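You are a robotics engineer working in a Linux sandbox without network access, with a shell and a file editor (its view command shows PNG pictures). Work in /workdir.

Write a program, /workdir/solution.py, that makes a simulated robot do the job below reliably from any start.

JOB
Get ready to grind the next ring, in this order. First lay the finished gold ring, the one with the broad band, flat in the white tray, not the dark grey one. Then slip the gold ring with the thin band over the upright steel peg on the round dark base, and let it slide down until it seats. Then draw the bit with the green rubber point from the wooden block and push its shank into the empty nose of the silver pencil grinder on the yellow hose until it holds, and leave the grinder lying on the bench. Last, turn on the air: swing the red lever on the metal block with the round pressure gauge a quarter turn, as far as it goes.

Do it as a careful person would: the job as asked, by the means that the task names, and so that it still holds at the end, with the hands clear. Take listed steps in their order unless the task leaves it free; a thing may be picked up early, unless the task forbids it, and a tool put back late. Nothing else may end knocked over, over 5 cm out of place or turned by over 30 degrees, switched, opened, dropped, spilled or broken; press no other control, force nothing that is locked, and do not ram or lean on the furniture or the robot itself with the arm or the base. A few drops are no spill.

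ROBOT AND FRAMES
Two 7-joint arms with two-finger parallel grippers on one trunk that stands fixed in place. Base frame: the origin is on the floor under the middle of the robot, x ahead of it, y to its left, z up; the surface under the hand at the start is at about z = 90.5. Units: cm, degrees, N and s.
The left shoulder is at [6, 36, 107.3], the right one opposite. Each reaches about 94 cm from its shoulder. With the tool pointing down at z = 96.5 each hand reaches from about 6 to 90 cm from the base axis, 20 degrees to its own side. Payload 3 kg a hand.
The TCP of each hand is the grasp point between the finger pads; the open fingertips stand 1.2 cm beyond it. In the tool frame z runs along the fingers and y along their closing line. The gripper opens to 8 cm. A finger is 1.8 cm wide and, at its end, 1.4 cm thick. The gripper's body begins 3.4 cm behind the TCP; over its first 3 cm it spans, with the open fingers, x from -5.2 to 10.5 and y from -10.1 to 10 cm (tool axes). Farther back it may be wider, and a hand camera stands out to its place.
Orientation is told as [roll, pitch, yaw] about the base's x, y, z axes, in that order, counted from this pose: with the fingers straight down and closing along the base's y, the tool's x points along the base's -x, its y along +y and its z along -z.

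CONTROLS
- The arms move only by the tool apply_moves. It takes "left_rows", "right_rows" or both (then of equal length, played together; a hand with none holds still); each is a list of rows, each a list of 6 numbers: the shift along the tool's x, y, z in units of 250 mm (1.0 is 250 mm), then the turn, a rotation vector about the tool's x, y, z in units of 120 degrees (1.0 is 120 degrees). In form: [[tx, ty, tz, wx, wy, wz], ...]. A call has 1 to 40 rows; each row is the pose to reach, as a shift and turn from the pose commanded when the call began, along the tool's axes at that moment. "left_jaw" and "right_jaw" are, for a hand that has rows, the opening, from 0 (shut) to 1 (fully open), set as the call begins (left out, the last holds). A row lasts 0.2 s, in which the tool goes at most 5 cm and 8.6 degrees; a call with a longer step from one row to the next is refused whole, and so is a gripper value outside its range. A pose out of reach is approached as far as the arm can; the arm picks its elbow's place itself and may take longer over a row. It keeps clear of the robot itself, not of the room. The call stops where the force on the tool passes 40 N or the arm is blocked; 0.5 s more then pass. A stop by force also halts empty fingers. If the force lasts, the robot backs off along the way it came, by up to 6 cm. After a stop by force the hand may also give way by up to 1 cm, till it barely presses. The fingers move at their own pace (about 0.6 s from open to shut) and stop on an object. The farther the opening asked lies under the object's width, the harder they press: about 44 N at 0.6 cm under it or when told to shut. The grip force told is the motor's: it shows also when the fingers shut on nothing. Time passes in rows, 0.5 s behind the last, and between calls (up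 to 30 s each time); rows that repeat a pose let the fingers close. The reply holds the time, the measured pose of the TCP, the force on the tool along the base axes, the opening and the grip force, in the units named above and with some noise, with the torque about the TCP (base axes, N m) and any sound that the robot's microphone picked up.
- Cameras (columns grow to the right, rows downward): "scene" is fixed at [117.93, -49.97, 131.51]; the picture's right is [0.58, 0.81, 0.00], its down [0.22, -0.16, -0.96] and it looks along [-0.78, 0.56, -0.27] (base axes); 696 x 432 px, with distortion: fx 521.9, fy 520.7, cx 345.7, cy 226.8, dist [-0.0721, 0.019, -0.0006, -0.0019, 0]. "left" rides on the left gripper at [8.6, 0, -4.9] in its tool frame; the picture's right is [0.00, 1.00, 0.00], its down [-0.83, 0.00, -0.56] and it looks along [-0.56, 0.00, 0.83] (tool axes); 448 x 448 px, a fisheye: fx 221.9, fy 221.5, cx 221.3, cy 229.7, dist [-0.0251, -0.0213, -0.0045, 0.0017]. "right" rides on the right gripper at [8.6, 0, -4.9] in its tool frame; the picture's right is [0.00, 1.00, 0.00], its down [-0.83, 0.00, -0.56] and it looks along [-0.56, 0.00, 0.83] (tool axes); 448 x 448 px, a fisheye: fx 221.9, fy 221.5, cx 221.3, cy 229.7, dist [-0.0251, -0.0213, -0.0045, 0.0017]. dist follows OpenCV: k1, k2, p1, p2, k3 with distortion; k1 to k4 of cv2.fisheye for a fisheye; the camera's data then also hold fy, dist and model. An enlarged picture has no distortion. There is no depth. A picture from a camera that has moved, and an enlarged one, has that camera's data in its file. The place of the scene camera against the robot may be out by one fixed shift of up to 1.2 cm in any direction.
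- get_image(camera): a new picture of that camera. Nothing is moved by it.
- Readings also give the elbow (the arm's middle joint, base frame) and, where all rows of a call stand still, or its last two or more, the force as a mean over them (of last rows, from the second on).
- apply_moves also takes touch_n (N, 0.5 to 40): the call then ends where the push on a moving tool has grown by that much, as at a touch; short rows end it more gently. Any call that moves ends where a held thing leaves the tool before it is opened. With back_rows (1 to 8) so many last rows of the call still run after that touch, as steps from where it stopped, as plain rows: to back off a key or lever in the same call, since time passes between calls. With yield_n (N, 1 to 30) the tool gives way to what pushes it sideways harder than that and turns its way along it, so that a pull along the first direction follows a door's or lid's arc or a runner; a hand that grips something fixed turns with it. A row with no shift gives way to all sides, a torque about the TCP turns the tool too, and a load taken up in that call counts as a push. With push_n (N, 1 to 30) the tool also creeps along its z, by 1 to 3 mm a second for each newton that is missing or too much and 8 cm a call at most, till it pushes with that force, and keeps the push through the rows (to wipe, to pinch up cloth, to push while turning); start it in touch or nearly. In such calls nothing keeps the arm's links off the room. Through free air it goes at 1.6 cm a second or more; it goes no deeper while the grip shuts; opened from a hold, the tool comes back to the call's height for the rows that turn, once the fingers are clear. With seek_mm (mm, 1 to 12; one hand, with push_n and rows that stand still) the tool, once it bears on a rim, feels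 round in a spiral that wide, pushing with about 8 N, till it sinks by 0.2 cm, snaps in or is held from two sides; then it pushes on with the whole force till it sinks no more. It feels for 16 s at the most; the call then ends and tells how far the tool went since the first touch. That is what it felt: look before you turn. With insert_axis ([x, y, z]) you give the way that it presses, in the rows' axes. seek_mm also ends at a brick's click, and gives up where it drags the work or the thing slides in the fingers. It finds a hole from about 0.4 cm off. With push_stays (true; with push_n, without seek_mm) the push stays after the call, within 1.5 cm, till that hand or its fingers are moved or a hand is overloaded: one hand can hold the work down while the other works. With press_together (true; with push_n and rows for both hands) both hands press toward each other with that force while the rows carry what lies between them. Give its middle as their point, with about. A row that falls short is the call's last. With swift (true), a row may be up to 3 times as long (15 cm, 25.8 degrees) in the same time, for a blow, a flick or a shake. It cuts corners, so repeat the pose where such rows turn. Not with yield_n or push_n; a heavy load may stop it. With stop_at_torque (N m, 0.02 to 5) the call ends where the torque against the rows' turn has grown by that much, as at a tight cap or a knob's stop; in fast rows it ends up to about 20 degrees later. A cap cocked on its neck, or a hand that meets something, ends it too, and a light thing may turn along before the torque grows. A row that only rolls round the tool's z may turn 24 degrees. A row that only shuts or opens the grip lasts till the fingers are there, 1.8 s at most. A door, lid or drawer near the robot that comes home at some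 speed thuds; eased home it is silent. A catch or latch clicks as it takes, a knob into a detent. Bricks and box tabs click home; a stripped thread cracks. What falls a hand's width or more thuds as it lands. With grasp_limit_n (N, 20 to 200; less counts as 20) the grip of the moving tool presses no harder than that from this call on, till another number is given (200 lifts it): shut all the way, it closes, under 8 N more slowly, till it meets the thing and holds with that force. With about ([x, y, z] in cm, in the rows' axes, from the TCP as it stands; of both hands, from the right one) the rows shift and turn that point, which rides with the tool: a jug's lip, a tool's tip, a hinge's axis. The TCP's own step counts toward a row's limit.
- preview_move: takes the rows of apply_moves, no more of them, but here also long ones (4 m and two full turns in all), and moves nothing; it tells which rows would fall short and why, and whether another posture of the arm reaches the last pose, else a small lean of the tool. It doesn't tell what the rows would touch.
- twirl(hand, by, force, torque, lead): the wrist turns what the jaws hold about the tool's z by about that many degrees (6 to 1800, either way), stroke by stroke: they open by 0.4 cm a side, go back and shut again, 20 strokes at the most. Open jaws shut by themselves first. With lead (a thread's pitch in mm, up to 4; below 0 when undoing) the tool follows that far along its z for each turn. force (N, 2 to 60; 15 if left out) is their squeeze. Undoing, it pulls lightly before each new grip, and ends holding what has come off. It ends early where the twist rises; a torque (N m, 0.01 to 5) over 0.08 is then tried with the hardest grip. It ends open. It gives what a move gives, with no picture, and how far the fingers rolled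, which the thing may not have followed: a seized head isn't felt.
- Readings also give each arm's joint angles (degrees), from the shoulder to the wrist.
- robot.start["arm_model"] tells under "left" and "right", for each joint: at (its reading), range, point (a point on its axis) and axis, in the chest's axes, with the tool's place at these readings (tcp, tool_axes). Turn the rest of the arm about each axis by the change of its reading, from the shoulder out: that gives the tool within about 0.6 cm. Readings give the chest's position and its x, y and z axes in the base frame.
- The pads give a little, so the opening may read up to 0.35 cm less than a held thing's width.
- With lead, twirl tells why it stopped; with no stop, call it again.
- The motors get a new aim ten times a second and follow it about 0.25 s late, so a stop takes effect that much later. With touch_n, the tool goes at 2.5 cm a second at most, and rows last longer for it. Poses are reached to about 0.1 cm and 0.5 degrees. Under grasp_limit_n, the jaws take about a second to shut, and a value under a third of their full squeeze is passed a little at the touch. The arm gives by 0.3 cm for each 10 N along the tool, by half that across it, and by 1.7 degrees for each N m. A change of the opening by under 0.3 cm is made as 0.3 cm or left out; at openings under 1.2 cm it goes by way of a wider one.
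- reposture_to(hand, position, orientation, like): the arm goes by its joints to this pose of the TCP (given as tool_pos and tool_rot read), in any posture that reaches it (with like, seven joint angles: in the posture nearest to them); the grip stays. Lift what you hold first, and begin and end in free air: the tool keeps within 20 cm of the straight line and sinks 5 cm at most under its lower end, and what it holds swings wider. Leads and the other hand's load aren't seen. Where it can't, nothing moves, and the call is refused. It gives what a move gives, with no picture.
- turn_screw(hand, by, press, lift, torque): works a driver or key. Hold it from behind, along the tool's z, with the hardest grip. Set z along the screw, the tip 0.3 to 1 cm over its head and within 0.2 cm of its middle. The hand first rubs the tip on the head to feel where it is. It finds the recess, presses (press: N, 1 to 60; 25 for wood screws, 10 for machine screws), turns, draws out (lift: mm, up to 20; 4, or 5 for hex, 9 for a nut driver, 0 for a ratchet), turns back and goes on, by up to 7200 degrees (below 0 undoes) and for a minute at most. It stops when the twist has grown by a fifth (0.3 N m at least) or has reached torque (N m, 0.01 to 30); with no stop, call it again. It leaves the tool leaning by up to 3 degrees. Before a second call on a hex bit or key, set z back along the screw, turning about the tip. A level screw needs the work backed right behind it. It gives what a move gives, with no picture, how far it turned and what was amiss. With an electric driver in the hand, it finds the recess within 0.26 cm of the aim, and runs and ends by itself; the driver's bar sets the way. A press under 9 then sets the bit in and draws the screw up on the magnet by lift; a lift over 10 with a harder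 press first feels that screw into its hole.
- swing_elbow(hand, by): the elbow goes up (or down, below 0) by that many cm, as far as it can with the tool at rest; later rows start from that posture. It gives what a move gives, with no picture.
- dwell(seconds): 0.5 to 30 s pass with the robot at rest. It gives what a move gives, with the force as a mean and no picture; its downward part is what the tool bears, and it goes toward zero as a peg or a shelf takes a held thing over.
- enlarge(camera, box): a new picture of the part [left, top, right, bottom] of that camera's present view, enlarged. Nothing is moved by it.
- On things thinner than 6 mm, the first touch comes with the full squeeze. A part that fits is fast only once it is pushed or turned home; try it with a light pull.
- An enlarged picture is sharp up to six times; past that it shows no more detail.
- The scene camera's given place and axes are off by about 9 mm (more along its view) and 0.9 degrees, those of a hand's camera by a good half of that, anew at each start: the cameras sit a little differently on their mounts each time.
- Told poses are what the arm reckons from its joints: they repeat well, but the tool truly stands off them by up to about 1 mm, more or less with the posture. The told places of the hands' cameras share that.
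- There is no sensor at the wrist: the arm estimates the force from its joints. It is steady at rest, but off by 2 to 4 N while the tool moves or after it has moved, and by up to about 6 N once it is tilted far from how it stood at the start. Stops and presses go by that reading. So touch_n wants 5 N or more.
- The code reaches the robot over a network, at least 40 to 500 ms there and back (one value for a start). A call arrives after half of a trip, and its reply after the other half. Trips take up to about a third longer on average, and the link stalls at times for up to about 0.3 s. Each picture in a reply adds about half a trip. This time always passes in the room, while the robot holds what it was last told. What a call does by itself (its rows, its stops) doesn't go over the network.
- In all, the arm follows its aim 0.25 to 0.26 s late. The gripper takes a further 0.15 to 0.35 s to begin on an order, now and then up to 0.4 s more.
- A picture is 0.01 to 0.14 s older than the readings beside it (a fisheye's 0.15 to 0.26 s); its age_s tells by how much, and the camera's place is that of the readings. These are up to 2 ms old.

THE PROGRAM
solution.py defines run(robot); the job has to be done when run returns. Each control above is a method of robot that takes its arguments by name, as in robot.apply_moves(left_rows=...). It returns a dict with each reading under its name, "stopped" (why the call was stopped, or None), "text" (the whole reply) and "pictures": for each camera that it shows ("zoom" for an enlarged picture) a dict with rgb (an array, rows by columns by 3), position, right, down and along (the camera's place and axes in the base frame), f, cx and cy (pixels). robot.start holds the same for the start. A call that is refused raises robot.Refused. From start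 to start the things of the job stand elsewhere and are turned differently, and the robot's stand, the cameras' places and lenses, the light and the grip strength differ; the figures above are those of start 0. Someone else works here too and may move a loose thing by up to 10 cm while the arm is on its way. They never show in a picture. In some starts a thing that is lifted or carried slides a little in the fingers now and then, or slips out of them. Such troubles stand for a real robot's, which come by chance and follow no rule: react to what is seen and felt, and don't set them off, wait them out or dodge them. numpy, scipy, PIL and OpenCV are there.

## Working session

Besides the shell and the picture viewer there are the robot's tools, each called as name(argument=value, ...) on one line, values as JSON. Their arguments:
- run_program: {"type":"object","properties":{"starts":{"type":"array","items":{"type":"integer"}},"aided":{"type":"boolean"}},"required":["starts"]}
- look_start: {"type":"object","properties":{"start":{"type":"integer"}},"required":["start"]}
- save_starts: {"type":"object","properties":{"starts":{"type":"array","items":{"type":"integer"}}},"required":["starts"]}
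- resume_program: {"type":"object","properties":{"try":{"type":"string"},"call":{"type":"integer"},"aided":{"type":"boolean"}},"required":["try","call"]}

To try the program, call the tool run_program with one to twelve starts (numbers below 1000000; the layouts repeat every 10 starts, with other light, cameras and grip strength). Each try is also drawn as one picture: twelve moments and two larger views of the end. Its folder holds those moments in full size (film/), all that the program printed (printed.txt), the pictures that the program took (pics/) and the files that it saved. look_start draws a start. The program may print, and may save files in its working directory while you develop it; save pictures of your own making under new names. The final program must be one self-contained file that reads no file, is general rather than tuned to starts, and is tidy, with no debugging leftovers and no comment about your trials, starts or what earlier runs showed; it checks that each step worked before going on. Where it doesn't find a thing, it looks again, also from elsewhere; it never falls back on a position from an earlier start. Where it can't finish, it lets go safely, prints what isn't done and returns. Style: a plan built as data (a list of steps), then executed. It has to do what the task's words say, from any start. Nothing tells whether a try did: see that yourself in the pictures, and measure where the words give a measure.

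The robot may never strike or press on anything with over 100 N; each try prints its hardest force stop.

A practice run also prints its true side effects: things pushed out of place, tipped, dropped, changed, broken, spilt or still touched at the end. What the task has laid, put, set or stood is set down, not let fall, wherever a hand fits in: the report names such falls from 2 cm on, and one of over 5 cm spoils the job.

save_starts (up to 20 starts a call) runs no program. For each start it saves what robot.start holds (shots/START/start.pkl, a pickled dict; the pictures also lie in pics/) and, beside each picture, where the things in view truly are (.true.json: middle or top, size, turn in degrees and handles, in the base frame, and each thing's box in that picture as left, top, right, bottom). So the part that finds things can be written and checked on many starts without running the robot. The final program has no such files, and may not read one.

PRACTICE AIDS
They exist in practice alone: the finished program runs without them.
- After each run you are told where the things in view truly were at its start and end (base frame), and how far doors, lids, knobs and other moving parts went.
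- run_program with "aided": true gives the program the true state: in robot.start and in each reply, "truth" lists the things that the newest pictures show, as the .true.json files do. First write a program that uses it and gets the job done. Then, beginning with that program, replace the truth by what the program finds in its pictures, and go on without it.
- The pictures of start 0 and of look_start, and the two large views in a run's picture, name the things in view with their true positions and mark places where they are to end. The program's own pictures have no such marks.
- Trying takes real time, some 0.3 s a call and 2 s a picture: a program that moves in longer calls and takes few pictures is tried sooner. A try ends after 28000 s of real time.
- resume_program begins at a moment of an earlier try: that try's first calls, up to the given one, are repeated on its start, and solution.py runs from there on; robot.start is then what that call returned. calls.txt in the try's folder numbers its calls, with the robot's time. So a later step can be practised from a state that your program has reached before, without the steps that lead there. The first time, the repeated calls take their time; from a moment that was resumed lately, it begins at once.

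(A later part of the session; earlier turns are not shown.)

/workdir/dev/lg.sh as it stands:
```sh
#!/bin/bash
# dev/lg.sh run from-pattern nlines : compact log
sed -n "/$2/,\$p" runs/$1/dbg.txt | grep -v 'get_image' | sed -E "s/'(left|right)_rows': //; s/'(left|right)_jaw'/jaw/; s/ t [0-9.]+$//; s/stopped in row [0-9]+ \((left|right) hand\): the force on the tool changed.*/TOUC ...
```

run_program(starts=[54,56,57,58,60,62], aided=true)

```text
start 54: the program ran to its end; ended at 530 s after 243 calls; force stops 0; side effects: none; picture: runs/028_start54/film.png
truly, at the start (base frame, cm): broad cast ring middle [48.1, 15.8, 90.8], turned -10.0 degrees; white ring tray top [51.1, 47.1, 90.8], turned -98.0 degrees; rough ring middle [41.5, 20.6, 90.7], turned -155.0 degrees; steel ring peg top [48.7, -8.0, 94.4], turned 92.0 degrees; pencil air grinder middle [62.5, -10.2, 91.5], turned 80.0 degrees; red air cock middle [69.0, -33.7, 96.7], turned to 0.0 degrees (shut 0.0, open 90.0); steel ring peg middle [48.7, -8.0, 94.7], turned 92.0 degrees; knurled throttle collar middle [60.2, -10.1, 91.4], turned to 0.0 degrees (shut 0.0, open 90.0); yellow grinder hose middle [71.3, -21.8, 91.8]; blow gun trigger middle [67.2, -1.3, 91.4], turned to -0.0 degrees (shut 0.0, open 14.0); blue blow gun middle [69.6, 1.5, 91.4], turned 90.0 degrees; blue blow gun hose middle [76.8, -9.8, 91.0]; wooden ring stick middle [66.8, 26.0, 91.6], turned 94.0 degrees; cotton polishing mop middle [71.0, -50.5, 102.0], turned to 0.0 degrees (shut 0.0, open 360.0); white ring tray middle [51.1, 47.1, 91.3], turned -98.0 degrees
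truly, at the end (base frame, cm): broad cast ring middle [48.1, 15.8, 90.8], turned -10.0 degrees; white ring tray top [51.1, 47.1, 90.8], turned -98.0 degrees; rough ring middle [41.5, 20.6, 90.7], turned -155.0 degrees; steel ring peg top [48.7, -8.0, 94.4], turned 92.0 degrees; pencil air grinder middle [62.6, -10.7, 91.4], turned 81.0 degrees; red air cock middle [69.0, -33.7, 96.7], turned to 0.0 degrees (shut 0.0, open 90.0); white ring tray middle [51.1, 47.1, 91.3], turned -98.0 degrees; wooden ring stick middle [66.8, 26.0, 91.6], turned 94.0 degrees; vice jaw middle [38.2, -62.0, 97.5], slid to -0.0 (shut 0.0, open 8.0); yellow polishing cloth middle [75.2, 40.3, 90.6], its own corners [[84.0, 31.8, 90.6], [83.6, 48.6, 90.7], [66.9, 48.4, 90.8], [67.2, 31.7, 90.6]], 100% lying open; red rouge bar middle [75.0, 19.0, 91.6], turned 100.0 degrees; vice screw bar middle [30.7, -62.0, 95.1], turned to -0.0 degrees (shut 0.0, open 200.0); cotton polishing mop middle [71.0, -50.5, 102.0], turned to 0.0 degrees (shut 0.0, open 360.0); white felt bob middle [81.0, 10.1, 93.5], turned 91.0 degrees; press ram middle [88.0, 56.0, 104.2], slid to 0.0 (shut 0.0, open 4.2); blow gun trigger middle [67.2, -1.3, 91.4], turned to -0.0 degrees (shut 0.0, open 14.0)
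truly, parts that move: red air cock turns from 0 (shut) to 90 (open) degrees: 0 at the start, 0 to 0 on the way, 0 at the end; knurled throttle collar turns from 0 (shut) to 90 (open) degrees: 0 at the start, 0 to 0.2 on the way, 0.2 at the end; blow gun trigger turns from 0 (shut) to 14 (open) degrees: -0 at the start, -0 to -0 on the way, -0 at the end; cotton polishing mop turns from 0 (shut) to 360 (open) degrees: 0 at the start, 0 to 0 on the way, 0 at the end; vice jaw slides from 0 (shut) to 80 (open) mm: -0 at the start, -0 to -0 on the way, -0 at the end; vice screw bar turns from 0 (shut) to 200 (open) degrees: -0 at the start, -0 to -0 on the way, -0 at the end; press ram slides from 0 (shut) to 42 (open) mm: 0 at the start, 0 to 0 on the way, 0 at the end; bench scale tare button slides from 0 (shut) to 2 (open) mm: -0 at the start, -0 to -0 on the way, -0 at the end
Setback while trying to push the green bit into the grinder's nose: the left hand stopped: stopped in row 7 (left hand): the held thing left the tool; the commanded pose is now the measured one
Setback while trying to push the green bit into the grinder's nose: the bit has slipped out
All done.

start 56: the program ran to its end; ended at 1179 s after 523 calls; force stops 0; side effects: rubber bit tipped; picture: runs/028_start56/film.png
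truly, at the start (base frame, cm): broad cast ring middle [46.5, 23.2, 90.8], turned 10.0 degrees; white ring tray top [46.1, 33.8, 90.8], turned -8.0 degrees; rough ring middle [45.7, -5.8, 90.7], turned 51.0 degrees; steel ring peg top [44.6, 5.2, 94.4], turned 47.0 degrees; pencil air grinder middle [62.5, -5.2, 91.5], turned 80.0 degrees; red air cock middle [69.0, -28.7, 96.7], turned to 0.0 degrees (shut 0.0, open 90.0); wooden ring stick middle [66.8, 31.0, 91.6], turned 94.0 degrees; white ring tray middle [46.1, 33.8, 91.3], turned -8.0 degrees; red rouge bar middle [75.0, 24.0, 91.6], turned 100.0 degrees; cotton polishing mop middle [71.0, -45.5, 102.0], turned to 0.0 degrees (shut 0.0, open 360.0); yellow polishing cloth middle [75.2, 45.3, 90.6], its own corners [[84.0, 36.8, 90.6], [83.6, 53.6, 90.7], [66.9, 53.4, 90.8], [67.2, 36.7, 90.6]], 100% lying open; white felt bob middle [81.0, 15.0, 93.5], turned 90.0 degrees; steel ring peg middle [44.6, 5.2, 94.7], turned 47.0 degrees; yellow grinder hose middle [71.3, -16.8, 91.8]
truly, at the end (base frame, cm): broad cast ring middle [46.5, 23.2, 90.8], turned 10.0 degrees; white ring tray top [46.1, 33.8, 90.8], turned -8.0 degrees; rough ring middle [45.7, -5.8, 90.7], turned 51.0 degrees; steel ring peg top [44.6, 5.2, 94.4], turned 47.0 degrees; pencil air grinder middle [62.5, -5.6, 91.4], turned 83.0 degrees; red air cock middle [69.0, -28.7, 96.7], turned to 0.0 degrees (shut 0.0, open 90.0); white ring tray middle [46.1, 33.8, 91.3], turned -8.0 degrees; wooden ring stick middle [66.8, 31.0, 91.6], turned 94.0 degrees; vice jaw middle [38.2, -57.0, 97.5], slid to -0.0 (shut 0.0, open 8.0); red rouge bar middle [75.0, 24.0, 91.6], turned 100.0 degrees; vice screw bar middle [30.7, -57.0, 95.1], turned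 to -0.0 degrees (shut 0.0, open 200.0); yellow polishing cloth middle [75.2, 45.3, 90.6], its own corners [[84.0, 36.8, 90.6], [83.6, 53.6, 90.7], [66.9, 53.4, 90.8], [67.2, 36.7, 90.6]], 100% lying open; cotton polishing mop middle [71.0, -45.5, 102.0], turned to 0.0 degrees (shut 0.0, open 360.0); steel ring peg middle [44.6, 5.2, 94.7], turned 47.0 degrees; green rubber point middle [71.0, 10.2, 90.8], turned 161.0 degrees; white felt bob middle [81.0, 15.2, 93.5], turned 91.0 degrees
truly, parts that move: red air cock turns from 0 (shut) to 90 (open) degrees: 0 at the start, 0 to 0 on the way, 0 at the end; cotton polishing mop turns from 0 (shut) to 360 (open) degrees: 0 at the start, 0 to 0 on the way, 0 at the end; vice jaw slides from 0 (shut) to 80 (open) mm: -0 at the start, -0 to -0 on the way, -0 at the end; vice screw bar turns from 0 (shut) to 200 (open) degrees: -0 at the start, -0 to -0 on the way, -0 at the end; blow gun trigger turns from 0 (shut) to 14 (open) degrees: -0 at the start, -0 to -0 on the way, -0 at the end; knurled throttle collar turns from 0 (shut) to 90 (open) degrees: 0 at the start, 0 to 0 on the way, 0 at the end; press ram slides from 0 (shut) to 42 (open) mm: 0 at the start, 0 to 0 on the way, 0 at the end; bench scale tare button slides from 0 (shut) to 2 (open) mm: -0 at the start, -0 to -0 on the way, -0 at the end
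Setback while trying to push the green bit into the grinder's nose: the fingers don't get down beside what has fallen
Setback while trying to push the green bit into the grinder's nose: the fingers don't get down beside what has fallen
Setback while trying to push the green bit into the grinder's nose: the fingers don't get down beside what has fallen
Setback while trying to push the green bit into the grinder's nose: the fingers don't get down beside what has fallen
Setback while trying to push the green bit into the grinder's nose: the fingers don't get down beside what has fallen
Setback while trying to push the green bit into the grinder's nose: the fingers don't get down beside what has fallen
Setback while trying to push the green bit into the grinder's nose: the fingers don't get down beside what has fallen
Setback while trying to push the green bit into the grinder's nose: the fingers don't get down beside what has fallen
Setback while trying to push the green bit into the grinder's nose: the fingers don't get down beside what has fallen
Setback while trying to push the green bit into the grinder's nose: the fingers don't get down beside what has fallen
Not done: push the green bit into the grinder's nose; leave the grinder lying on the bench

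start 57: the program ran to its end; ended at 431 s after 231 calls; force stops 0; side effects: rubber bit tipped; picture: runs/028_start57/film.png
truly, at the start (base frame, cm): broad cast ring middle [35.0, 40.0, 90.8], turned 12.0 degrees; white ring tray top [50.0, 41.6, 90.8], turned -80.0 degrees; rough ring middle [53.2, 6.7, 90.7], turned -176.0 degrees; steel ring peg top [45.9, 25.5, 94.4], turned 102.0 degrees; pencil air grinder middle [57.5, -5.2, 91.5], turned 80.0 degrees; red air cock middle [64.0, -28.8, 96.7], turned to 0.0 degrees (shut 0.0, open 90.0); steel ring peg middle [45.9, 25.5, 94.7], turned 102.0 degrees; wooden ring stick middle [61.8, 31.0, 91.6], turned 94.0 degrees; white ring tray middle [50.0, 41.6, 91.3], turned -80.0 degrees; red rouge bar middle [70.0, 24.0, 91.6], turned 100.0 degrees; knurled throttle collar middle [55.2, -5.1, 91.4], turned to 0.0 degrees (shut 0.0, open 90.0); white felt bob middle [76.0, 15.0, 93.5], turned 90.0 degrees; yellow grinder hose middle [66.2, -16.8, 91.8]; yellow polishing cloth middle [70.2, 45.2, 90.6], its own corners [[79.0, 36.8, 90.6], [78.6, 53.5, 90.7], [61.9, 53.3, 90.8], [62.2, 36.7, 90.6]], 100% lying open; blow gun trigger middle [62.2, 3.7, 91.4], turned to -0.0 degrees (shut 0.0, open 14.0); green rubber point middle [76.1, 9.1, 93.6], turned 90.0 degrees
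truly, at the end (base frame, cm): broad cast ring middle [35.0, 40.0, 90.8], turned 12.0 degrees; white ring tray top [50.0, 41.6, 90.8], turned -80.0 degrees; rough ring middle [53.2, 6.7, 90.7], turned -176.0 degrees; steel ring peg top [45.9, 25.5, 94.4], turned 102.0 degrees; pencil air grinder middle [57.5, -5.2, 91.5], turned 79.0 degrees; red air cock middle [64.0, -28.8, 96.7], turned to 0.0 degrees (shut 0.0, open 90.0); white ring tray middle [50.0, 41.6, 91.3], turned -80.0 degrees; steel ring peg middle [45.9, 25.5, 94.7], turned 102.0 degrees; wooden ring stick middle [61.8, 31.0, 91.6], turned 94.0 degrees; red rouge bar middle [70.0, 24.0, 91.6], turned 100.0 degrees; vice jaw middle [33.2, -57.0, 97.5], slid to -0.0 (shut 0.0, open 8.0); yellow polishing cloth middle [70.2, 45.2, 90.6], its own corners [[79.0, 36.8, 90.6], [78.6, 53.5, 90.7], [61.9, 53.3, 90.8], [62.2, 36.7, 90.6]], 100% lying open; green rubber point middle [66.9, 15.7, 90.8], turned 0.0 degrees; cotton polishing mop middle [66.0, -45.6, 102.0], turned to 0.0 degrees (shut 0.0, open 360.0); vice screw bar middle [25.7, -57.0, 95.1], turned to -0.0 degrees (shut 0.0, open 200.0); white felt bob middle [76.1, 15.1, 93.5], turned 90.0 degrees
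truly, parts that move: red air cock turns from 0 (shut) to 90 (open) degrees: 0 at the start, 0 to 0 on the way, 0 at the end; knurled throttle collar turns from 0 (shut) to 90 (open) degrees: 0 at the start, 0 to 0 on the way, 0 at the end; blow gun trigger turns from 0 (shut) to 14 (open) degrees: -0 at the start, -0 to -0 on the way, -0 at the end; vice jaw slides from 0 (shut) to 80 (open) mm: -0 at the start, -0 to -0 on the way, -0 at the end; cotton polishing mop turns from 0 (shut) to 360 (open) degrees: 0 at the start, 0 to 0 on the way, 0 at the end; vice screw bar turns from 0 (shut) to 200 (open) degrees: -0 at the start, -0 to -0 on the way, -0 at the end; press ram slides from 0 (shut) to 42 (open) mm: 0 at the start, 0 to 0 on the way, 0 at the end; bench scale tare button slides from 0 (shut) to 2 (open) mm: -0 at the start, -0 to -0 on the way, -0 at the end
Setback while trying to push the green bit into the grinder's nose: the shank didn't meet the nose
Setback while trying to push the green bit into the grinder's nose: the shank didn't meet the nose
Setback while trying to push the green bit into the grinder's nose: the shank didn't meet the nose
Setback while trying to push the green bit into the grinder's nose: the shank didn't meet the nose
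Setback while trying to push the green bit into the grinder's nose: the shank didn't meet the nose
Setback while trying to push the green bit into the grinder's nose: the shank didn't meet the nose
Setback while trying to push the green bit into the grinder's nose: the shank didn't meet the nose
Setback while trying to push the green bit into the grinder's nose: the shank didn't meet the nose
Setback while trying to push the green bit into the grinder's nose: the shank didn't meet the nose
Setback while trying to push the green bit into the grinder's nose: the shank didn't meet the nose
Not done: push the green bit into the grinder's nose; leave the grinder lying on the bench

start 58: the program ran to its end; ended at 433 s after 251 calls; force stops 0; side effects: rubber bit tipped; picture: runs/028_start58/film.png
truly, at the start (base frame, cm): broad cast ring middle [46.5, 13.9, 90.8], turned 70.0 degrees; white ring tray top [48.2, 33.0, 90.8], turned -158.0 degrees; rough ring middle [49.8, 2.9, 90.7], turned 125.0 degrees; steel ring peg top [36.9, 1.9, 94.4], turned 91.0 degrees; pencil air grinder middle [57.5, -10.2, 91.5], turned 80.0 degrees; red air cock middle [64.0, -33.8, 96.7], turned to 0.0 degrees (shut 0.0, open 90.0); yellow grinder hose middle [66.2, -21.8, 91.8]; knurled throttle collar middle [55.2, -10.1, 91.4], turned to 0.0 degrees (shut 0.0, open 90.0); cotton polishing mop middle [66.0, -50.6, 102.0], turned to 0.0 degrees (shut 0.0, open 360.0); blue blow gun hose middle [71.8, -9.8, 91.0]; wooden ring stick middle [61.8, 26.0, 91.6], turned 94.0 degrees; blow gun trigger middle [62.2, -1.3, 91.4], turned to -0.0 degrees (shut 0.0, open 14.0); blue blow gun middle [64.6, 1.5, 91.4], turned 90.0 degrees; red rouge bar middle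 [70.0, 19.0, 91.6], turned 100.0 degrees; white felt bob middle [76.0, 10.0, 93.5], turned 90.0 degrees; white ring tray middle [48.2, 33.0, 91.3], turned -158.0 degrees
truly, at the end (base frame, cm): broad cast ring middle [46.5, 13.9, 90.8], turned 70.0 degrees; white ring tray top [48.2, 33.0, 90.8], turned -158.0 degrees; rough ring middle [49.8, 2.9, 90.7], turned 125.0 degrees; steel ring peg top [36.9, 1.9, 94.4], turned 91.0 degrees; pencil air grinder middle [57.5, -10.2, 91.5], turned 77.0 degrees; red air cock middle [64.0, -33.8, 96.7], turned to 0.0 degrees (shut 0.0, open 90.0); white ring tray middle [48.2, 33.0, 91.3], turned -158.0 degrees; wooden ring stick middle [61.8, 26.0, 91.6], turned 94.0 degrees; yellow polishing cloth middle [70.2, 40.2, 90.6], its own corners [[79.0, 31.8, 90.6], [78.6, 48.5, 90.7], [61.9, 48.3, 90.8], [62.2, 31.7, 90.6]], 100% lying open; red rouge bar middle [70.0, 19.0, 91.6], turned 100.0 degrees; cotton polishing mop middle [66.0, -50.6, 102.0], turned to 0.0 degrees (shut 0.0, open 360.0); vice jaw middle [33.2, -62.0, 97.5], slid to -0.0 (shut 0.0, open 8.0); green rubber point middle [69.7, 9.3, 90.8], turned -8.0 degrees; vice screw bar middle [25.7, -62.0, 95.1], turned to -0.0 degrees (shut 0.0, open 200.0); white felt bob middle [76.0, 10.4, 93.5], turned 91.0 degrees; press ram middle [83.0, 56.0, 104.2], slid to 0.0 (shut 0.0, open 4.2)
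truly, parts that move: red air cock turns from 0 (shut) to 90 (open) degrees: 0 at the start, 0 to 0 on the way, 0 at the end; knurled throttle collar turns from 0 (shut) to 90 (open) degrees: 0 at the start, 0 to 0.1 on the way, 0 at the end; cotton polishing mop turns from 0 (shut) to 360 (open) degrees: 0 at the start, 0 to 0 on the way, 0 at the end; blow gun trigger turns from 0 (shut) to 14 (open) degrees: -0 at the start, -0 to -0 on the way, -0 at the end; vice jaw slides from 0 (shut) to 80 (open) mm: -0 at the start, -0 to -0 on the way, -0 at the end; vice screw bar turns from 0 (shut) to 200 (open) degrees: -0 at the start, -0 to -0 on the way, -0 at the end; press ram slides from 0 (shut) to 42 (open) mm: 0 at the start, 0 to 0 on the way, 0 at the end; bench scale tare button slides from 0 (shut) to 2 (open) mm: -0 at the start, -0 to -0 on the way, -0 at the end
Setback while trying to push the green bit into the grinder's nose: the shank didn't meet the nose
Setback while trying to push the green bit into the grinder's nose: the shank didn't meet the nose
Setback while trying to push the green bit into the grinder's nose: the shank didn't meet the nose
Setback while trying to push the green bit into the grinder's nose: the shank didn't meet the nose
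Setback while trying to push the green bit into the grinder's nose: the shank didn't meet the nose
Setback while trying to push the green bit into the grinder's nose: the shank didn't meet the nose
Setback while trying to push the green bit into the grinder's nose: the shank didn't meet the nose
Setback while trying to push the green bit into the grinder's nose: the shank didn't meet the nose
Setback while trying to push the green bit into the grinder's nose: the shank didn't meet the nose
Setback while trying to push the green bit into the grinder's nose: the shank didn't meet the nose
Not done: push the green bit into the grinder's nose; leave the grinder lying on the bench

start 60: the program ran to its end; ended at 252 s after 153 calls; force stops 0; side effects: none; picture: runs/028_start60/film.png
truly, at the start (base frame, cm): broad cast ring middle [56.2, 8.3, 90.8], turned -55.0 degrees; white ring tray top [50.7, 46.3, 90.8], turned 179.0 degrees; rough ring middle [60.1, 21.9, 90.7], turned -97.0 degrees; steel ring peg top [48.2, -7.0, 94.4], turned 179.0 degrees; pencil air grinder middle [62.5, -5.2, 91.5], turned 80.0 degrees; red air cock middle [69.0, -28.7, 96.7], turned to 0.0 degrees (shut 0.0, open 90.0); wooden ring stick middle [66.8, 31.0, 91.6], turned 94.0 degrees; cotton polishing mop middle [71.0, -45.5, 102.0], turned to 0.0 degrees (shut 0.0, open 360.0); red rouge bar middle [75.0, 24.0, 91.6], turned 100.0 degrees; blow gun trigger middle [67.2, 3.7, 91.4], turned to -0.0 degrees (shut 0.0, open 14.0); blue blow gun middle [69.6, 6.5, 91.4], turned 90.0 degrees; white felt bob middle [81.0, 15.0, 93.5], turned 90.0 degrees; steel ring peg middle [48.2, -7.0, 94.7], turned 179.0 degrees; white ring tray middle [50.7, 46.3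, 91.3], turned 179.0 degrees; green rubber point middle [81.1, 9.1, 93.6], turned 90.0 degrees; knurled throttle collar middle [60.2, -5.1, 91.4], turned to 0.0 degrees (shut 0.0, open 90.0)
truly, at the end (base frame, cm): broad cast ring middle [56.2, 8.3, 90.8], turned -55.0 degrees; white ring tray top [50.7, 46.3, 90.8], turned 179.0 degrees; rough ring middle [60.1, 21.9, 90.7], turned -97.0 degrees; steel ring peg top [48.2, -7.0, 94.4], turned 179.0 degrees; pencil air grinder middle [62.5, -5.3, 91.4], turned 80.0 degrees; red air cock middle [69.0, -28.7, 96.7], turned to 0.0 degrees (shut 0.0, open 90.0); white ring tray middle [50.7, 46.3, 91.3], turned 179.0 degrees; wooden ring stick middle [66.8, 31.0, 91.6], turned 94.0 degrees; vice jaw middle [38.2, -57.0, 97.5], slid to -0.0 (shut 0.0, open 8.0); red rouge bar middle [75.0, 24.0, 91.6], turned 100.0 degrees; vice screw bar middle [30.7, -57.0, 95.1], turned to -0.0 degrees (shut 0.0, open 200.0); yellow polishing cloth middle [75.2, 45.3, 90.6], its own corners [[84.0, 36.8, 90.6], [83.6, 53.6, 90.7], [66.9, 53.4, 90.8], [67.2, 36.7, 90.6]], 100% lying open; cotton polishing mop middle [71.0, -45.5, 102.0], turned to 0.0 degrees (shut 0.0, open 360.0); white felt bob middle [81.0, 15.2, 93.5], turned 91.0 degrees; blow gun trigger middle [67.3, 3.7, 91.4], turned to -0.0 degrees (shut 0.0, open 14.0); blue blow gun middle [69.7, 6.5, 91.4], turned 89.0 degrees
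truly, parts that move: red air cock turns from 0 (shut) to 90 (open) degrees: 0 at the start, 0 to 0 on the way, 0 at the end; cotton polishing mop turns from 0 (shut) to 360 (open) degrees: 0 at the start, 0 to 0 on the way, 0 at the end; blow gun trigger turns from 0 (shut) to 14 (open) degrees: -0 at the start, -0 to -0 on the way, -0 at the end; knurled throttle collar turns from 0 (shut) to 90 (open) degrees: 0 at the start, 0 to 0 on the way, 0 at the end; vice jaw slides from 0 (shut) to 80 (open) mm: -0 at the start, -0 to -0 on the way, -0 at the end; vice screw bar turns from 0 (shut) to 200 (open) degrees: -0 at the start, -0 to -0 on the way, -0 at the end; press ram slides from 0 (shut) to 42 (open) mm: 0 at the start, 0 to 0 on the way, 0 at the end; bench scale tare button slides from 0 (shut) to 2 (open) mm: -0 at the start, -0 to -0 on the way, -0 at the end
All done.

start 62: the program ran to its end; ended at 332 s after 157 calls; force stops 0; side effects: none; picture: runs/028_start62/film.png
truly, at the start (base frame, cm): broad cast ring middle [57.4, 31.3, 90.8], turned 157.0 degrees; white ring tray top [53.0, 48.7, 90.8], turned -6.0 degrees; rough ring middle [52.5, 29.1, 90.7], turned 154.0 degrees; steel ring peg top [46.7, 4.6, 94.4], turned 23.0 degrees; pencil air grinder middle [67.5, -5.2, 91.5], turned 80.0 degrees; red air cock middle [74.0, -28.8, 96.7], turned to 0.0 degrees (shut 0.0, open 90.0); knurled throttle collar middle [65.2, -5.1, 91.4], turned to 0.0 degrees (shut 0.0, open 90.0); steel ring peg middle [46.7, 4.6, 94.7], turned 23.0 degrees; yellow grinder hose middle [76.2, -16.8, 91.8]
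truly, at the end (base frame, cm): broad cast ring middle [57.4, 31.3, 90.8], turned 157.0 degrees; white ring tray top [53.0, 48.7, 90.8], turned -6.0 degrees; rough ring middle [52.5, 29.1, 90.7], turned 154.0 degrees; steel ring peg top [46.7, 4.6, 94.4], turned 23.0 degrees; pencil air grinder middle [67.5, -5.0, 91.5], turned 77.0 degrees; red air cock middle [74.0, -28.8, 96.7], turned to 0.0 degrees (shut 0.0, open 90.0); white ring tray middle [53.0, 48.7, 91.3], turned -6.0 degrees; vice jaw middle [43.2, -57.0, 97.5], slid to -0.0 (shut 0.0, open 8.0); wooden ring stick middle [71.8, 31.0, 91.6], turned 94.0 degrees; vice screw bar middle [35.7, -57.0, 95.1], turned to -0.0 degrees (shut 0.0, open 200.0); steel ring peg middle [46.7, 4.6, 94.7], turned 23.0 degrees; red rouge bar middle [80.0, 24.0, 91.6], turned 100.0 degrees; yellow polishing cloth middle [80.2, 45.2, 90.6], its own corners [[89.0, 36.8, 90.6], [88.6, 53.5, 90.7], [71.9, 53.3, 90.8], [72.2, 36.7, 90.6]], 100% lying open; cotton polishing mop middle [76.0, -45.6, 102.0], turned to 0.0 degrees (shut 0.0, open 360.0); blow gun trigger middle [72.7, 3.6, 91.4], turned to -0.0 degrees (shut 0.0, open 14.0); white felt bob middle [86.2, 15.3, 93.5], turned 91.0 degrees
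truly, parts that move: red air cock turns from 0 (shut) to 90 (open) degrees: 0 at the start, 0 to 0 on the way, 0 at the end; knurled throttle collar turns from 0 (shut) to 90 (open) degrees: 0 at the start, 0 to 0 on the way, 0 at the end; vice jaw slides from 0 (shut) to 80 (open) mm: -0 at the start, -0 to -0 on the way, -0 at the end; vice screw bar turns from 0 (shut) to 200 (open) degrees: -0 at the start, -0 to -0 on the way, -0 at the end; cotton polishing mop turns from 0 (shut) to 360 (open) degrees: 0 at the start, 0 to 0 on the way, 0 at the end; blow gun trigger turns from 0 (shut) to 14 (open) degrees: -0 at the start, -0 to -0 on the way, -0 at the end; press ram slides from 0 (shut) to 42 (open) mm: 0 at the start, 0 to 0 on the way, 0 at the end; bench scale tare button slides from 0 (shut) to 2 (open) mm: -0 at the start, -0 to -0 on the way, -0 at the end
All done.
```

```bash
cd /workdir && for s in 57 58; do echo == $s; dev/lg.sh 028_start$s DROP 200 140 | grep -A200 -m1 'measure_bit' | awk '/!!!/{n++} n<1 || (n==1 && /!!!/)' | tail -52 | grep -v 'T pencil\|search' ; done
```

```text
== 57
87 L {'touch_n': 5.0, 19} [66.86, 16.78, 91.8] [-0.2, 0.1, 89.0] F[-0.8, -1.1, 1.7] w1.64 TOUCH
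88 L {3, jaw: 0.0} [66.83, 16.79, 91.78] [-0.1, 0.1, 89.1] F[-0.4, -1.2, 2.0] w0.53  
      T green rubber point [66.8, 15.8, 91.5] 113
89 L {8} [66.9, 16.81, 104.7] [0.3, 0.0, 89.0] F[-0.2, -0.2, -1.1] w0.53  
      T green rubber point [66.9, 15.8, 104.5] 113
90 L {4} [66.91, 16.8, 110.73] [0.3, 0.0, 89.1] F[-0.7, -0.1, -1.2] w0.53  
      T green rubber point [66.9, 15.8, 110.5] 113
91 L {13} [51.97, 33.91, 111.92] [-0.2, 0.0, 0.1] F[0.8, -2.2, 0.4] w0.53  
      T green rubber point [50.9, 33.9, 111.7] 113
92 R {11} [54.03, -6.02, 113.96] [-0.2, 5.2, -0.2] F[0.3, -0.6, -0.8] w8.0  
      T green rubber point [51.0, 33.9, 111.7] 113
94 R {5} [66.02, -10.02, 114.07] [-0.1, -8.0, -0.1] F[1.0, -0.5, -0.6] w8.0  
      T green rubber point [51.0, 34.0, 111.7] 113
      T green rubber point [50.9, 33.9, 111.7] 113
96 R {5, jaw: 0.42} [59.81, -5.69, 106.44] [0.3, 14.9, -2.6] F[1.2, -0.9, -0.7] w3.44  
97 enlarge r
 q0.91    measure_grinder ([65.06 -5.53 91.2 ] [ 1.   -0.04 -0.  ])
98 R {5} [58.32, -5.24, 95.43] [0.1, 0.0, -2.0] F[-0.2, -1.1, -0.7] w3.44  
99 R {'touch_n': 8.0, 9} [58.29, -5.35, 92.3] [0.1, 0.0, -1.9] F[1.1, -1.7, 1.2] w3.44  
100 R {'touch_n': 5.0, 19} [58.25, -5.26, 91.69] [0.1, 0.0, -2.0] F[-0.2, -1.5, -0.5] w3.41 TOUCH
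101 R {2} [58.29, -5.29, 91.82] [0.1, -0.1, -2.0] F[-0.2, -1.0, -1.4] w3.44  
102 R {3, jaw: 0.0} [58.29, -5.29, 91.81] [0.1, 0.0, -2.0] F[-0.3, -1.1, -1.3] w1.49  
103 R {5} [58.33, -5.25, 97.83] [0.1, -0.1, -2.0] F[0.8, 0.1, -2.6] w1.49  
104 R {13} [52.91, -0.91, 106.41] [58.0, 0.1, -0.3] F[0.2, -0.7, -2.0] w1.49  
105 L {12} [66.43, 5.23, 109.99] [-55.2, 0.0, -0.2] F[-0.6, -0.2, -1.2] w0.53  
      T green rubber point [65.4, 5.0, 109.9] 103
106 L {5} [66.36, 0.24, 106.61] [-55.2, 0.0, -0.2] F[0.3, -0.4, -0.1] w0.53  
      T green rubber point [65.3, 0.1, 106.5] 103
107 enlarge l
 q..    measure_nose ([ 59.67  -1.17 106.26] [ 1.   -0.04  0.03])
108 L {3} [64.05, -0.68, 106.81] [-55.2, -1.6, -2.6] F[0.2, -0.9, -0.7] w0.53  
      T green rubber point [63.1, -0.8, 106.7] 101
109 L {2} [63.99, -0.64, 106.91] [-55.2, -1.6, -2.6] F[0.2, -1.1, -1.2] w0.53  
      T green rubber point [63.0, -0.8, 106.8] 101
110 L {2} [64.1, -0.66, 106.88] [-55.2, -1.6, -2.0] F[-0.4, -1.0, -0.8] w0.53  
      T green rubber point [63.1, -0.8, 106.7] 101
111 enlarge l
      T green rubber point [63.1, -0.8, 106.8] 101
 q0.63    measure_nose ([ 59.66  -1.17 106.23] [ 1.   -0.06  0.02])
112 L {3} [63.33, -0.61, 106.81] [-55.2, -1.6, -2.6] F[0.2, -0.8, 0.2] w0.53  
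      T green rubber point [62.3, -0.7, 106.6] 101
113 L {'touch_n': 6.0, 16} [61.68, -0.48, 106.76] [-55.1, -1.6, -2.6] F[2.2, -1.6, 0.6] w0.53  
      T green rubber point [60.7, -0.6, 106.6] 101
!!! the shank didn't meet the nose
== 58
94 R {11} [54.02, -6.02, 113.94] [0.0, 4.9, -0.1] F[-1.0, -1.6, 0.9] w7.99  
      T green rubber point [50.9, 34.0, 111.1] 90
96 R {5} [66.05, -10.02, 113.97] [0.1, -7.6, 0.0] F[1.9, -1.3, 1.1] w7.99  
      T green rubber point [50.9, 33.9, 111.1] 90
      T green rubber point [50.9, 34.0, 111.1] 90
98 R {5, jaw: 0.42} [60.06, -10.53, 106.55] [0.1, 14.7, -2.8] F[1.8, -0.9, 2.3] w3.39  
99 enlarge r
 q0.92    measure_grinder ([ 65.25 -10.57  91.33] [ 1.   -0.04 -0.01])
100 R {5} [58.45, -10.28, 95.52] [-0.3, 0.1, -2.6] F[-1.0, -1.1, 1.1] w3.39  
101 R {'touch_n': 8.0, 9} [58.46, -10.38, 92.39] [-0.3, 0.1, -2.6] F[1.0, -1.9, 0.6] w3.39  
102 R {'touch_n': 5.0, 19} [58.47, -10.26, 91.73] [0.0, 0.0, -2.5] F[1.4, -1.8, -1.3] w3.39 TOUCH
103 R {2} [58.48, -10.36, 91.84] [-0.1, 0.0, -2.6] F[1.1, -1.9, -1.6] w3.39  
104 R {3, jaw: 0.0} [58.48, -10.36, 91.83] [-0.1, 0.0, -2.6] F[0.9, -2.3, -1.6] w1.48  
105 R {5} [58.42, -10.33, 97.86] [-0.1, -0.1, -2.6] F[0.3, -1.0, -1.9] w1.48  
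106 R {13} [53.17, -6.06, 106.45] [57.8, 0.2, 0.1] F[-1.5, -0.7, 1.2] w1.48  
      T green rubber point [50.9, 33.9, 111.1] 90
107 L {14} [66.59, 0.06, 110.07] [-55.1, 0.7, 0.5] F[2.3, -0.7, -0.9] w0.52  
      T green rubber point [65.4, -1.0, 109.4] 89
108 L {5} [66.59, -4.89, 106.6] [-55.1, 0.7, 0.5] F[2.4, -1.2, 0.1] w0.52  
      T green rubber point [65.4, -5.9, 105.9] 89
109 enlarge l
 q0.98    measure_nose ([ 59.67  -5.81 106.31] [1.   0.01 0.03])
110 L {3} [64.07, -5.0, 106.95] [-55.2, -2.0, 0.5] F[1.7, -2.2, 0.3] w0.52  
      T green rubber point [62.9, -6.0, 106.2] 87
111 L {2} [64.0, -5.11, 106.94] [-55.2, -2.0, 0.0] F[1.6, -2.0, 0.9] w0.52  
      T green rubber point [62.8, -6.1, 106.2] 87
112 enlarge l
 q0.66    measure_nose ([ 59.7   -5.87 106.28] [ 1.   -0.03  0.01])
113 L {3} [63.36, -5.1, 106.81] [-55.2, -2.0, 0.5] F[1.2, -0.4, -0.2] w0.52  
      T green rubber point [62.2, -6.1, 106.1] 87
114 L {2} [63.38, -5.2, 106.89] [-55.3, -1.5, 0.5] F[1.6, -0.8, -0.1] w0.52  
      T green rubber point [62.2, -6.2, 106.2] 87
115 L {2} [63.3, -5.1, 106.9] [-55.2, -2.0, 0.0] F[2.4, -1.0, 1.2] w0.52  
      T green rubber point [62.1, -6.1, 106.2] 87
116 L {'touch_n': 6.0, 16} [62.69, -5.02, 106.91] [-55.2, -2.1, 0.3] F[3.3, -1.2, -0.4] w0.52 TOUCH
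      T green rubber point [61.5, -6.0, 106.1] 87
117 L {3} [63.69, -5.15, 106.9] [-55.2, -2.1, 0.3] F[2.9, -0.8, 1.4] w0.52  
      T green rubber point [62.5, -6.2, 106.2] 87
118 L {3} [63.17, -5.19, 106.79] [-55.2, -1.6, 0.3] F[1.9, -2.0, 0.9] w0.52  
      T green rubber point [62.0, -6.2, 106.1] 87
119 L {'touch_n': 6.0, 16} [61.59, -5.11, 106.79] [-55.2, -1.7, 0.4] F[6.2, -0.7, 0.7] w0.52  
      T green rubber point [60.4, -6.1, 106.0] 87
!!! the shank didn't meet the nose
```

```bash
cd /workdir && ls src dev runs | head -100 && wc -l src/*
```

```text
dev:
build.sh
cal004.pkl
dbg.py
dbg2.py
e1.py
e2.py
e3.py
e4.py
e5.py
e6.py
e7.py
e8.py
e9.py
env.py
lg.sh
lib0.py
mk.sh
mont.py
old
ov.py
show.py
sub.py
t1.py
t2.py
t3.py
t_align.py
t_bit.py
t_bit2.py
t_bit3.py
t_cal.py
t_cal2.py
t_clear.py
t_dim.py
t_find.py
t_grinder.py
t_gsearch.py
t_held.py
t_nose.py
t_nose2.py
t_peg.py
t_push.py
t_ring.py
t_ring2.py
t_ring3.py
t_search.py
t_tray.py
x_bitonly.py
x_dropbit.py
x_dropgrinder.py
x_dropring.py
x_probe.py
x_rlook.py

runs:
002_start1
003_start0
004_start0
004_start1
004_start2
004_start3
004_start7
004_start8
005_start0
006_start0
007_start0
008_start0
009_start0
010_start1
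011_start0
012_start0
013_start20
014_start21
014_start22
014_start23
014_start24
014_start25
014_start26
014_start27
014_start28
014_start29
015_start30
016_start31
016_start32
016_start33
016_start34
016_start35
016_start36
016_start37
016_start38
016_start39
017_start40
017_start41
018_start41
018_start42
019_start41
019_start42
020_start43
020_start44
020_start45
   24 src/00_head.py
  213 src/10_view.py
   69 src/20_calib.py
   93 src/30_fit.py
   73 src/35_shapes.py
   74 src/40_search.py
  189 src/45_measure.py
  227 src/50_hand.py
  492 src/60_job.py
   45 src/70_plan.py
 1499 total
```

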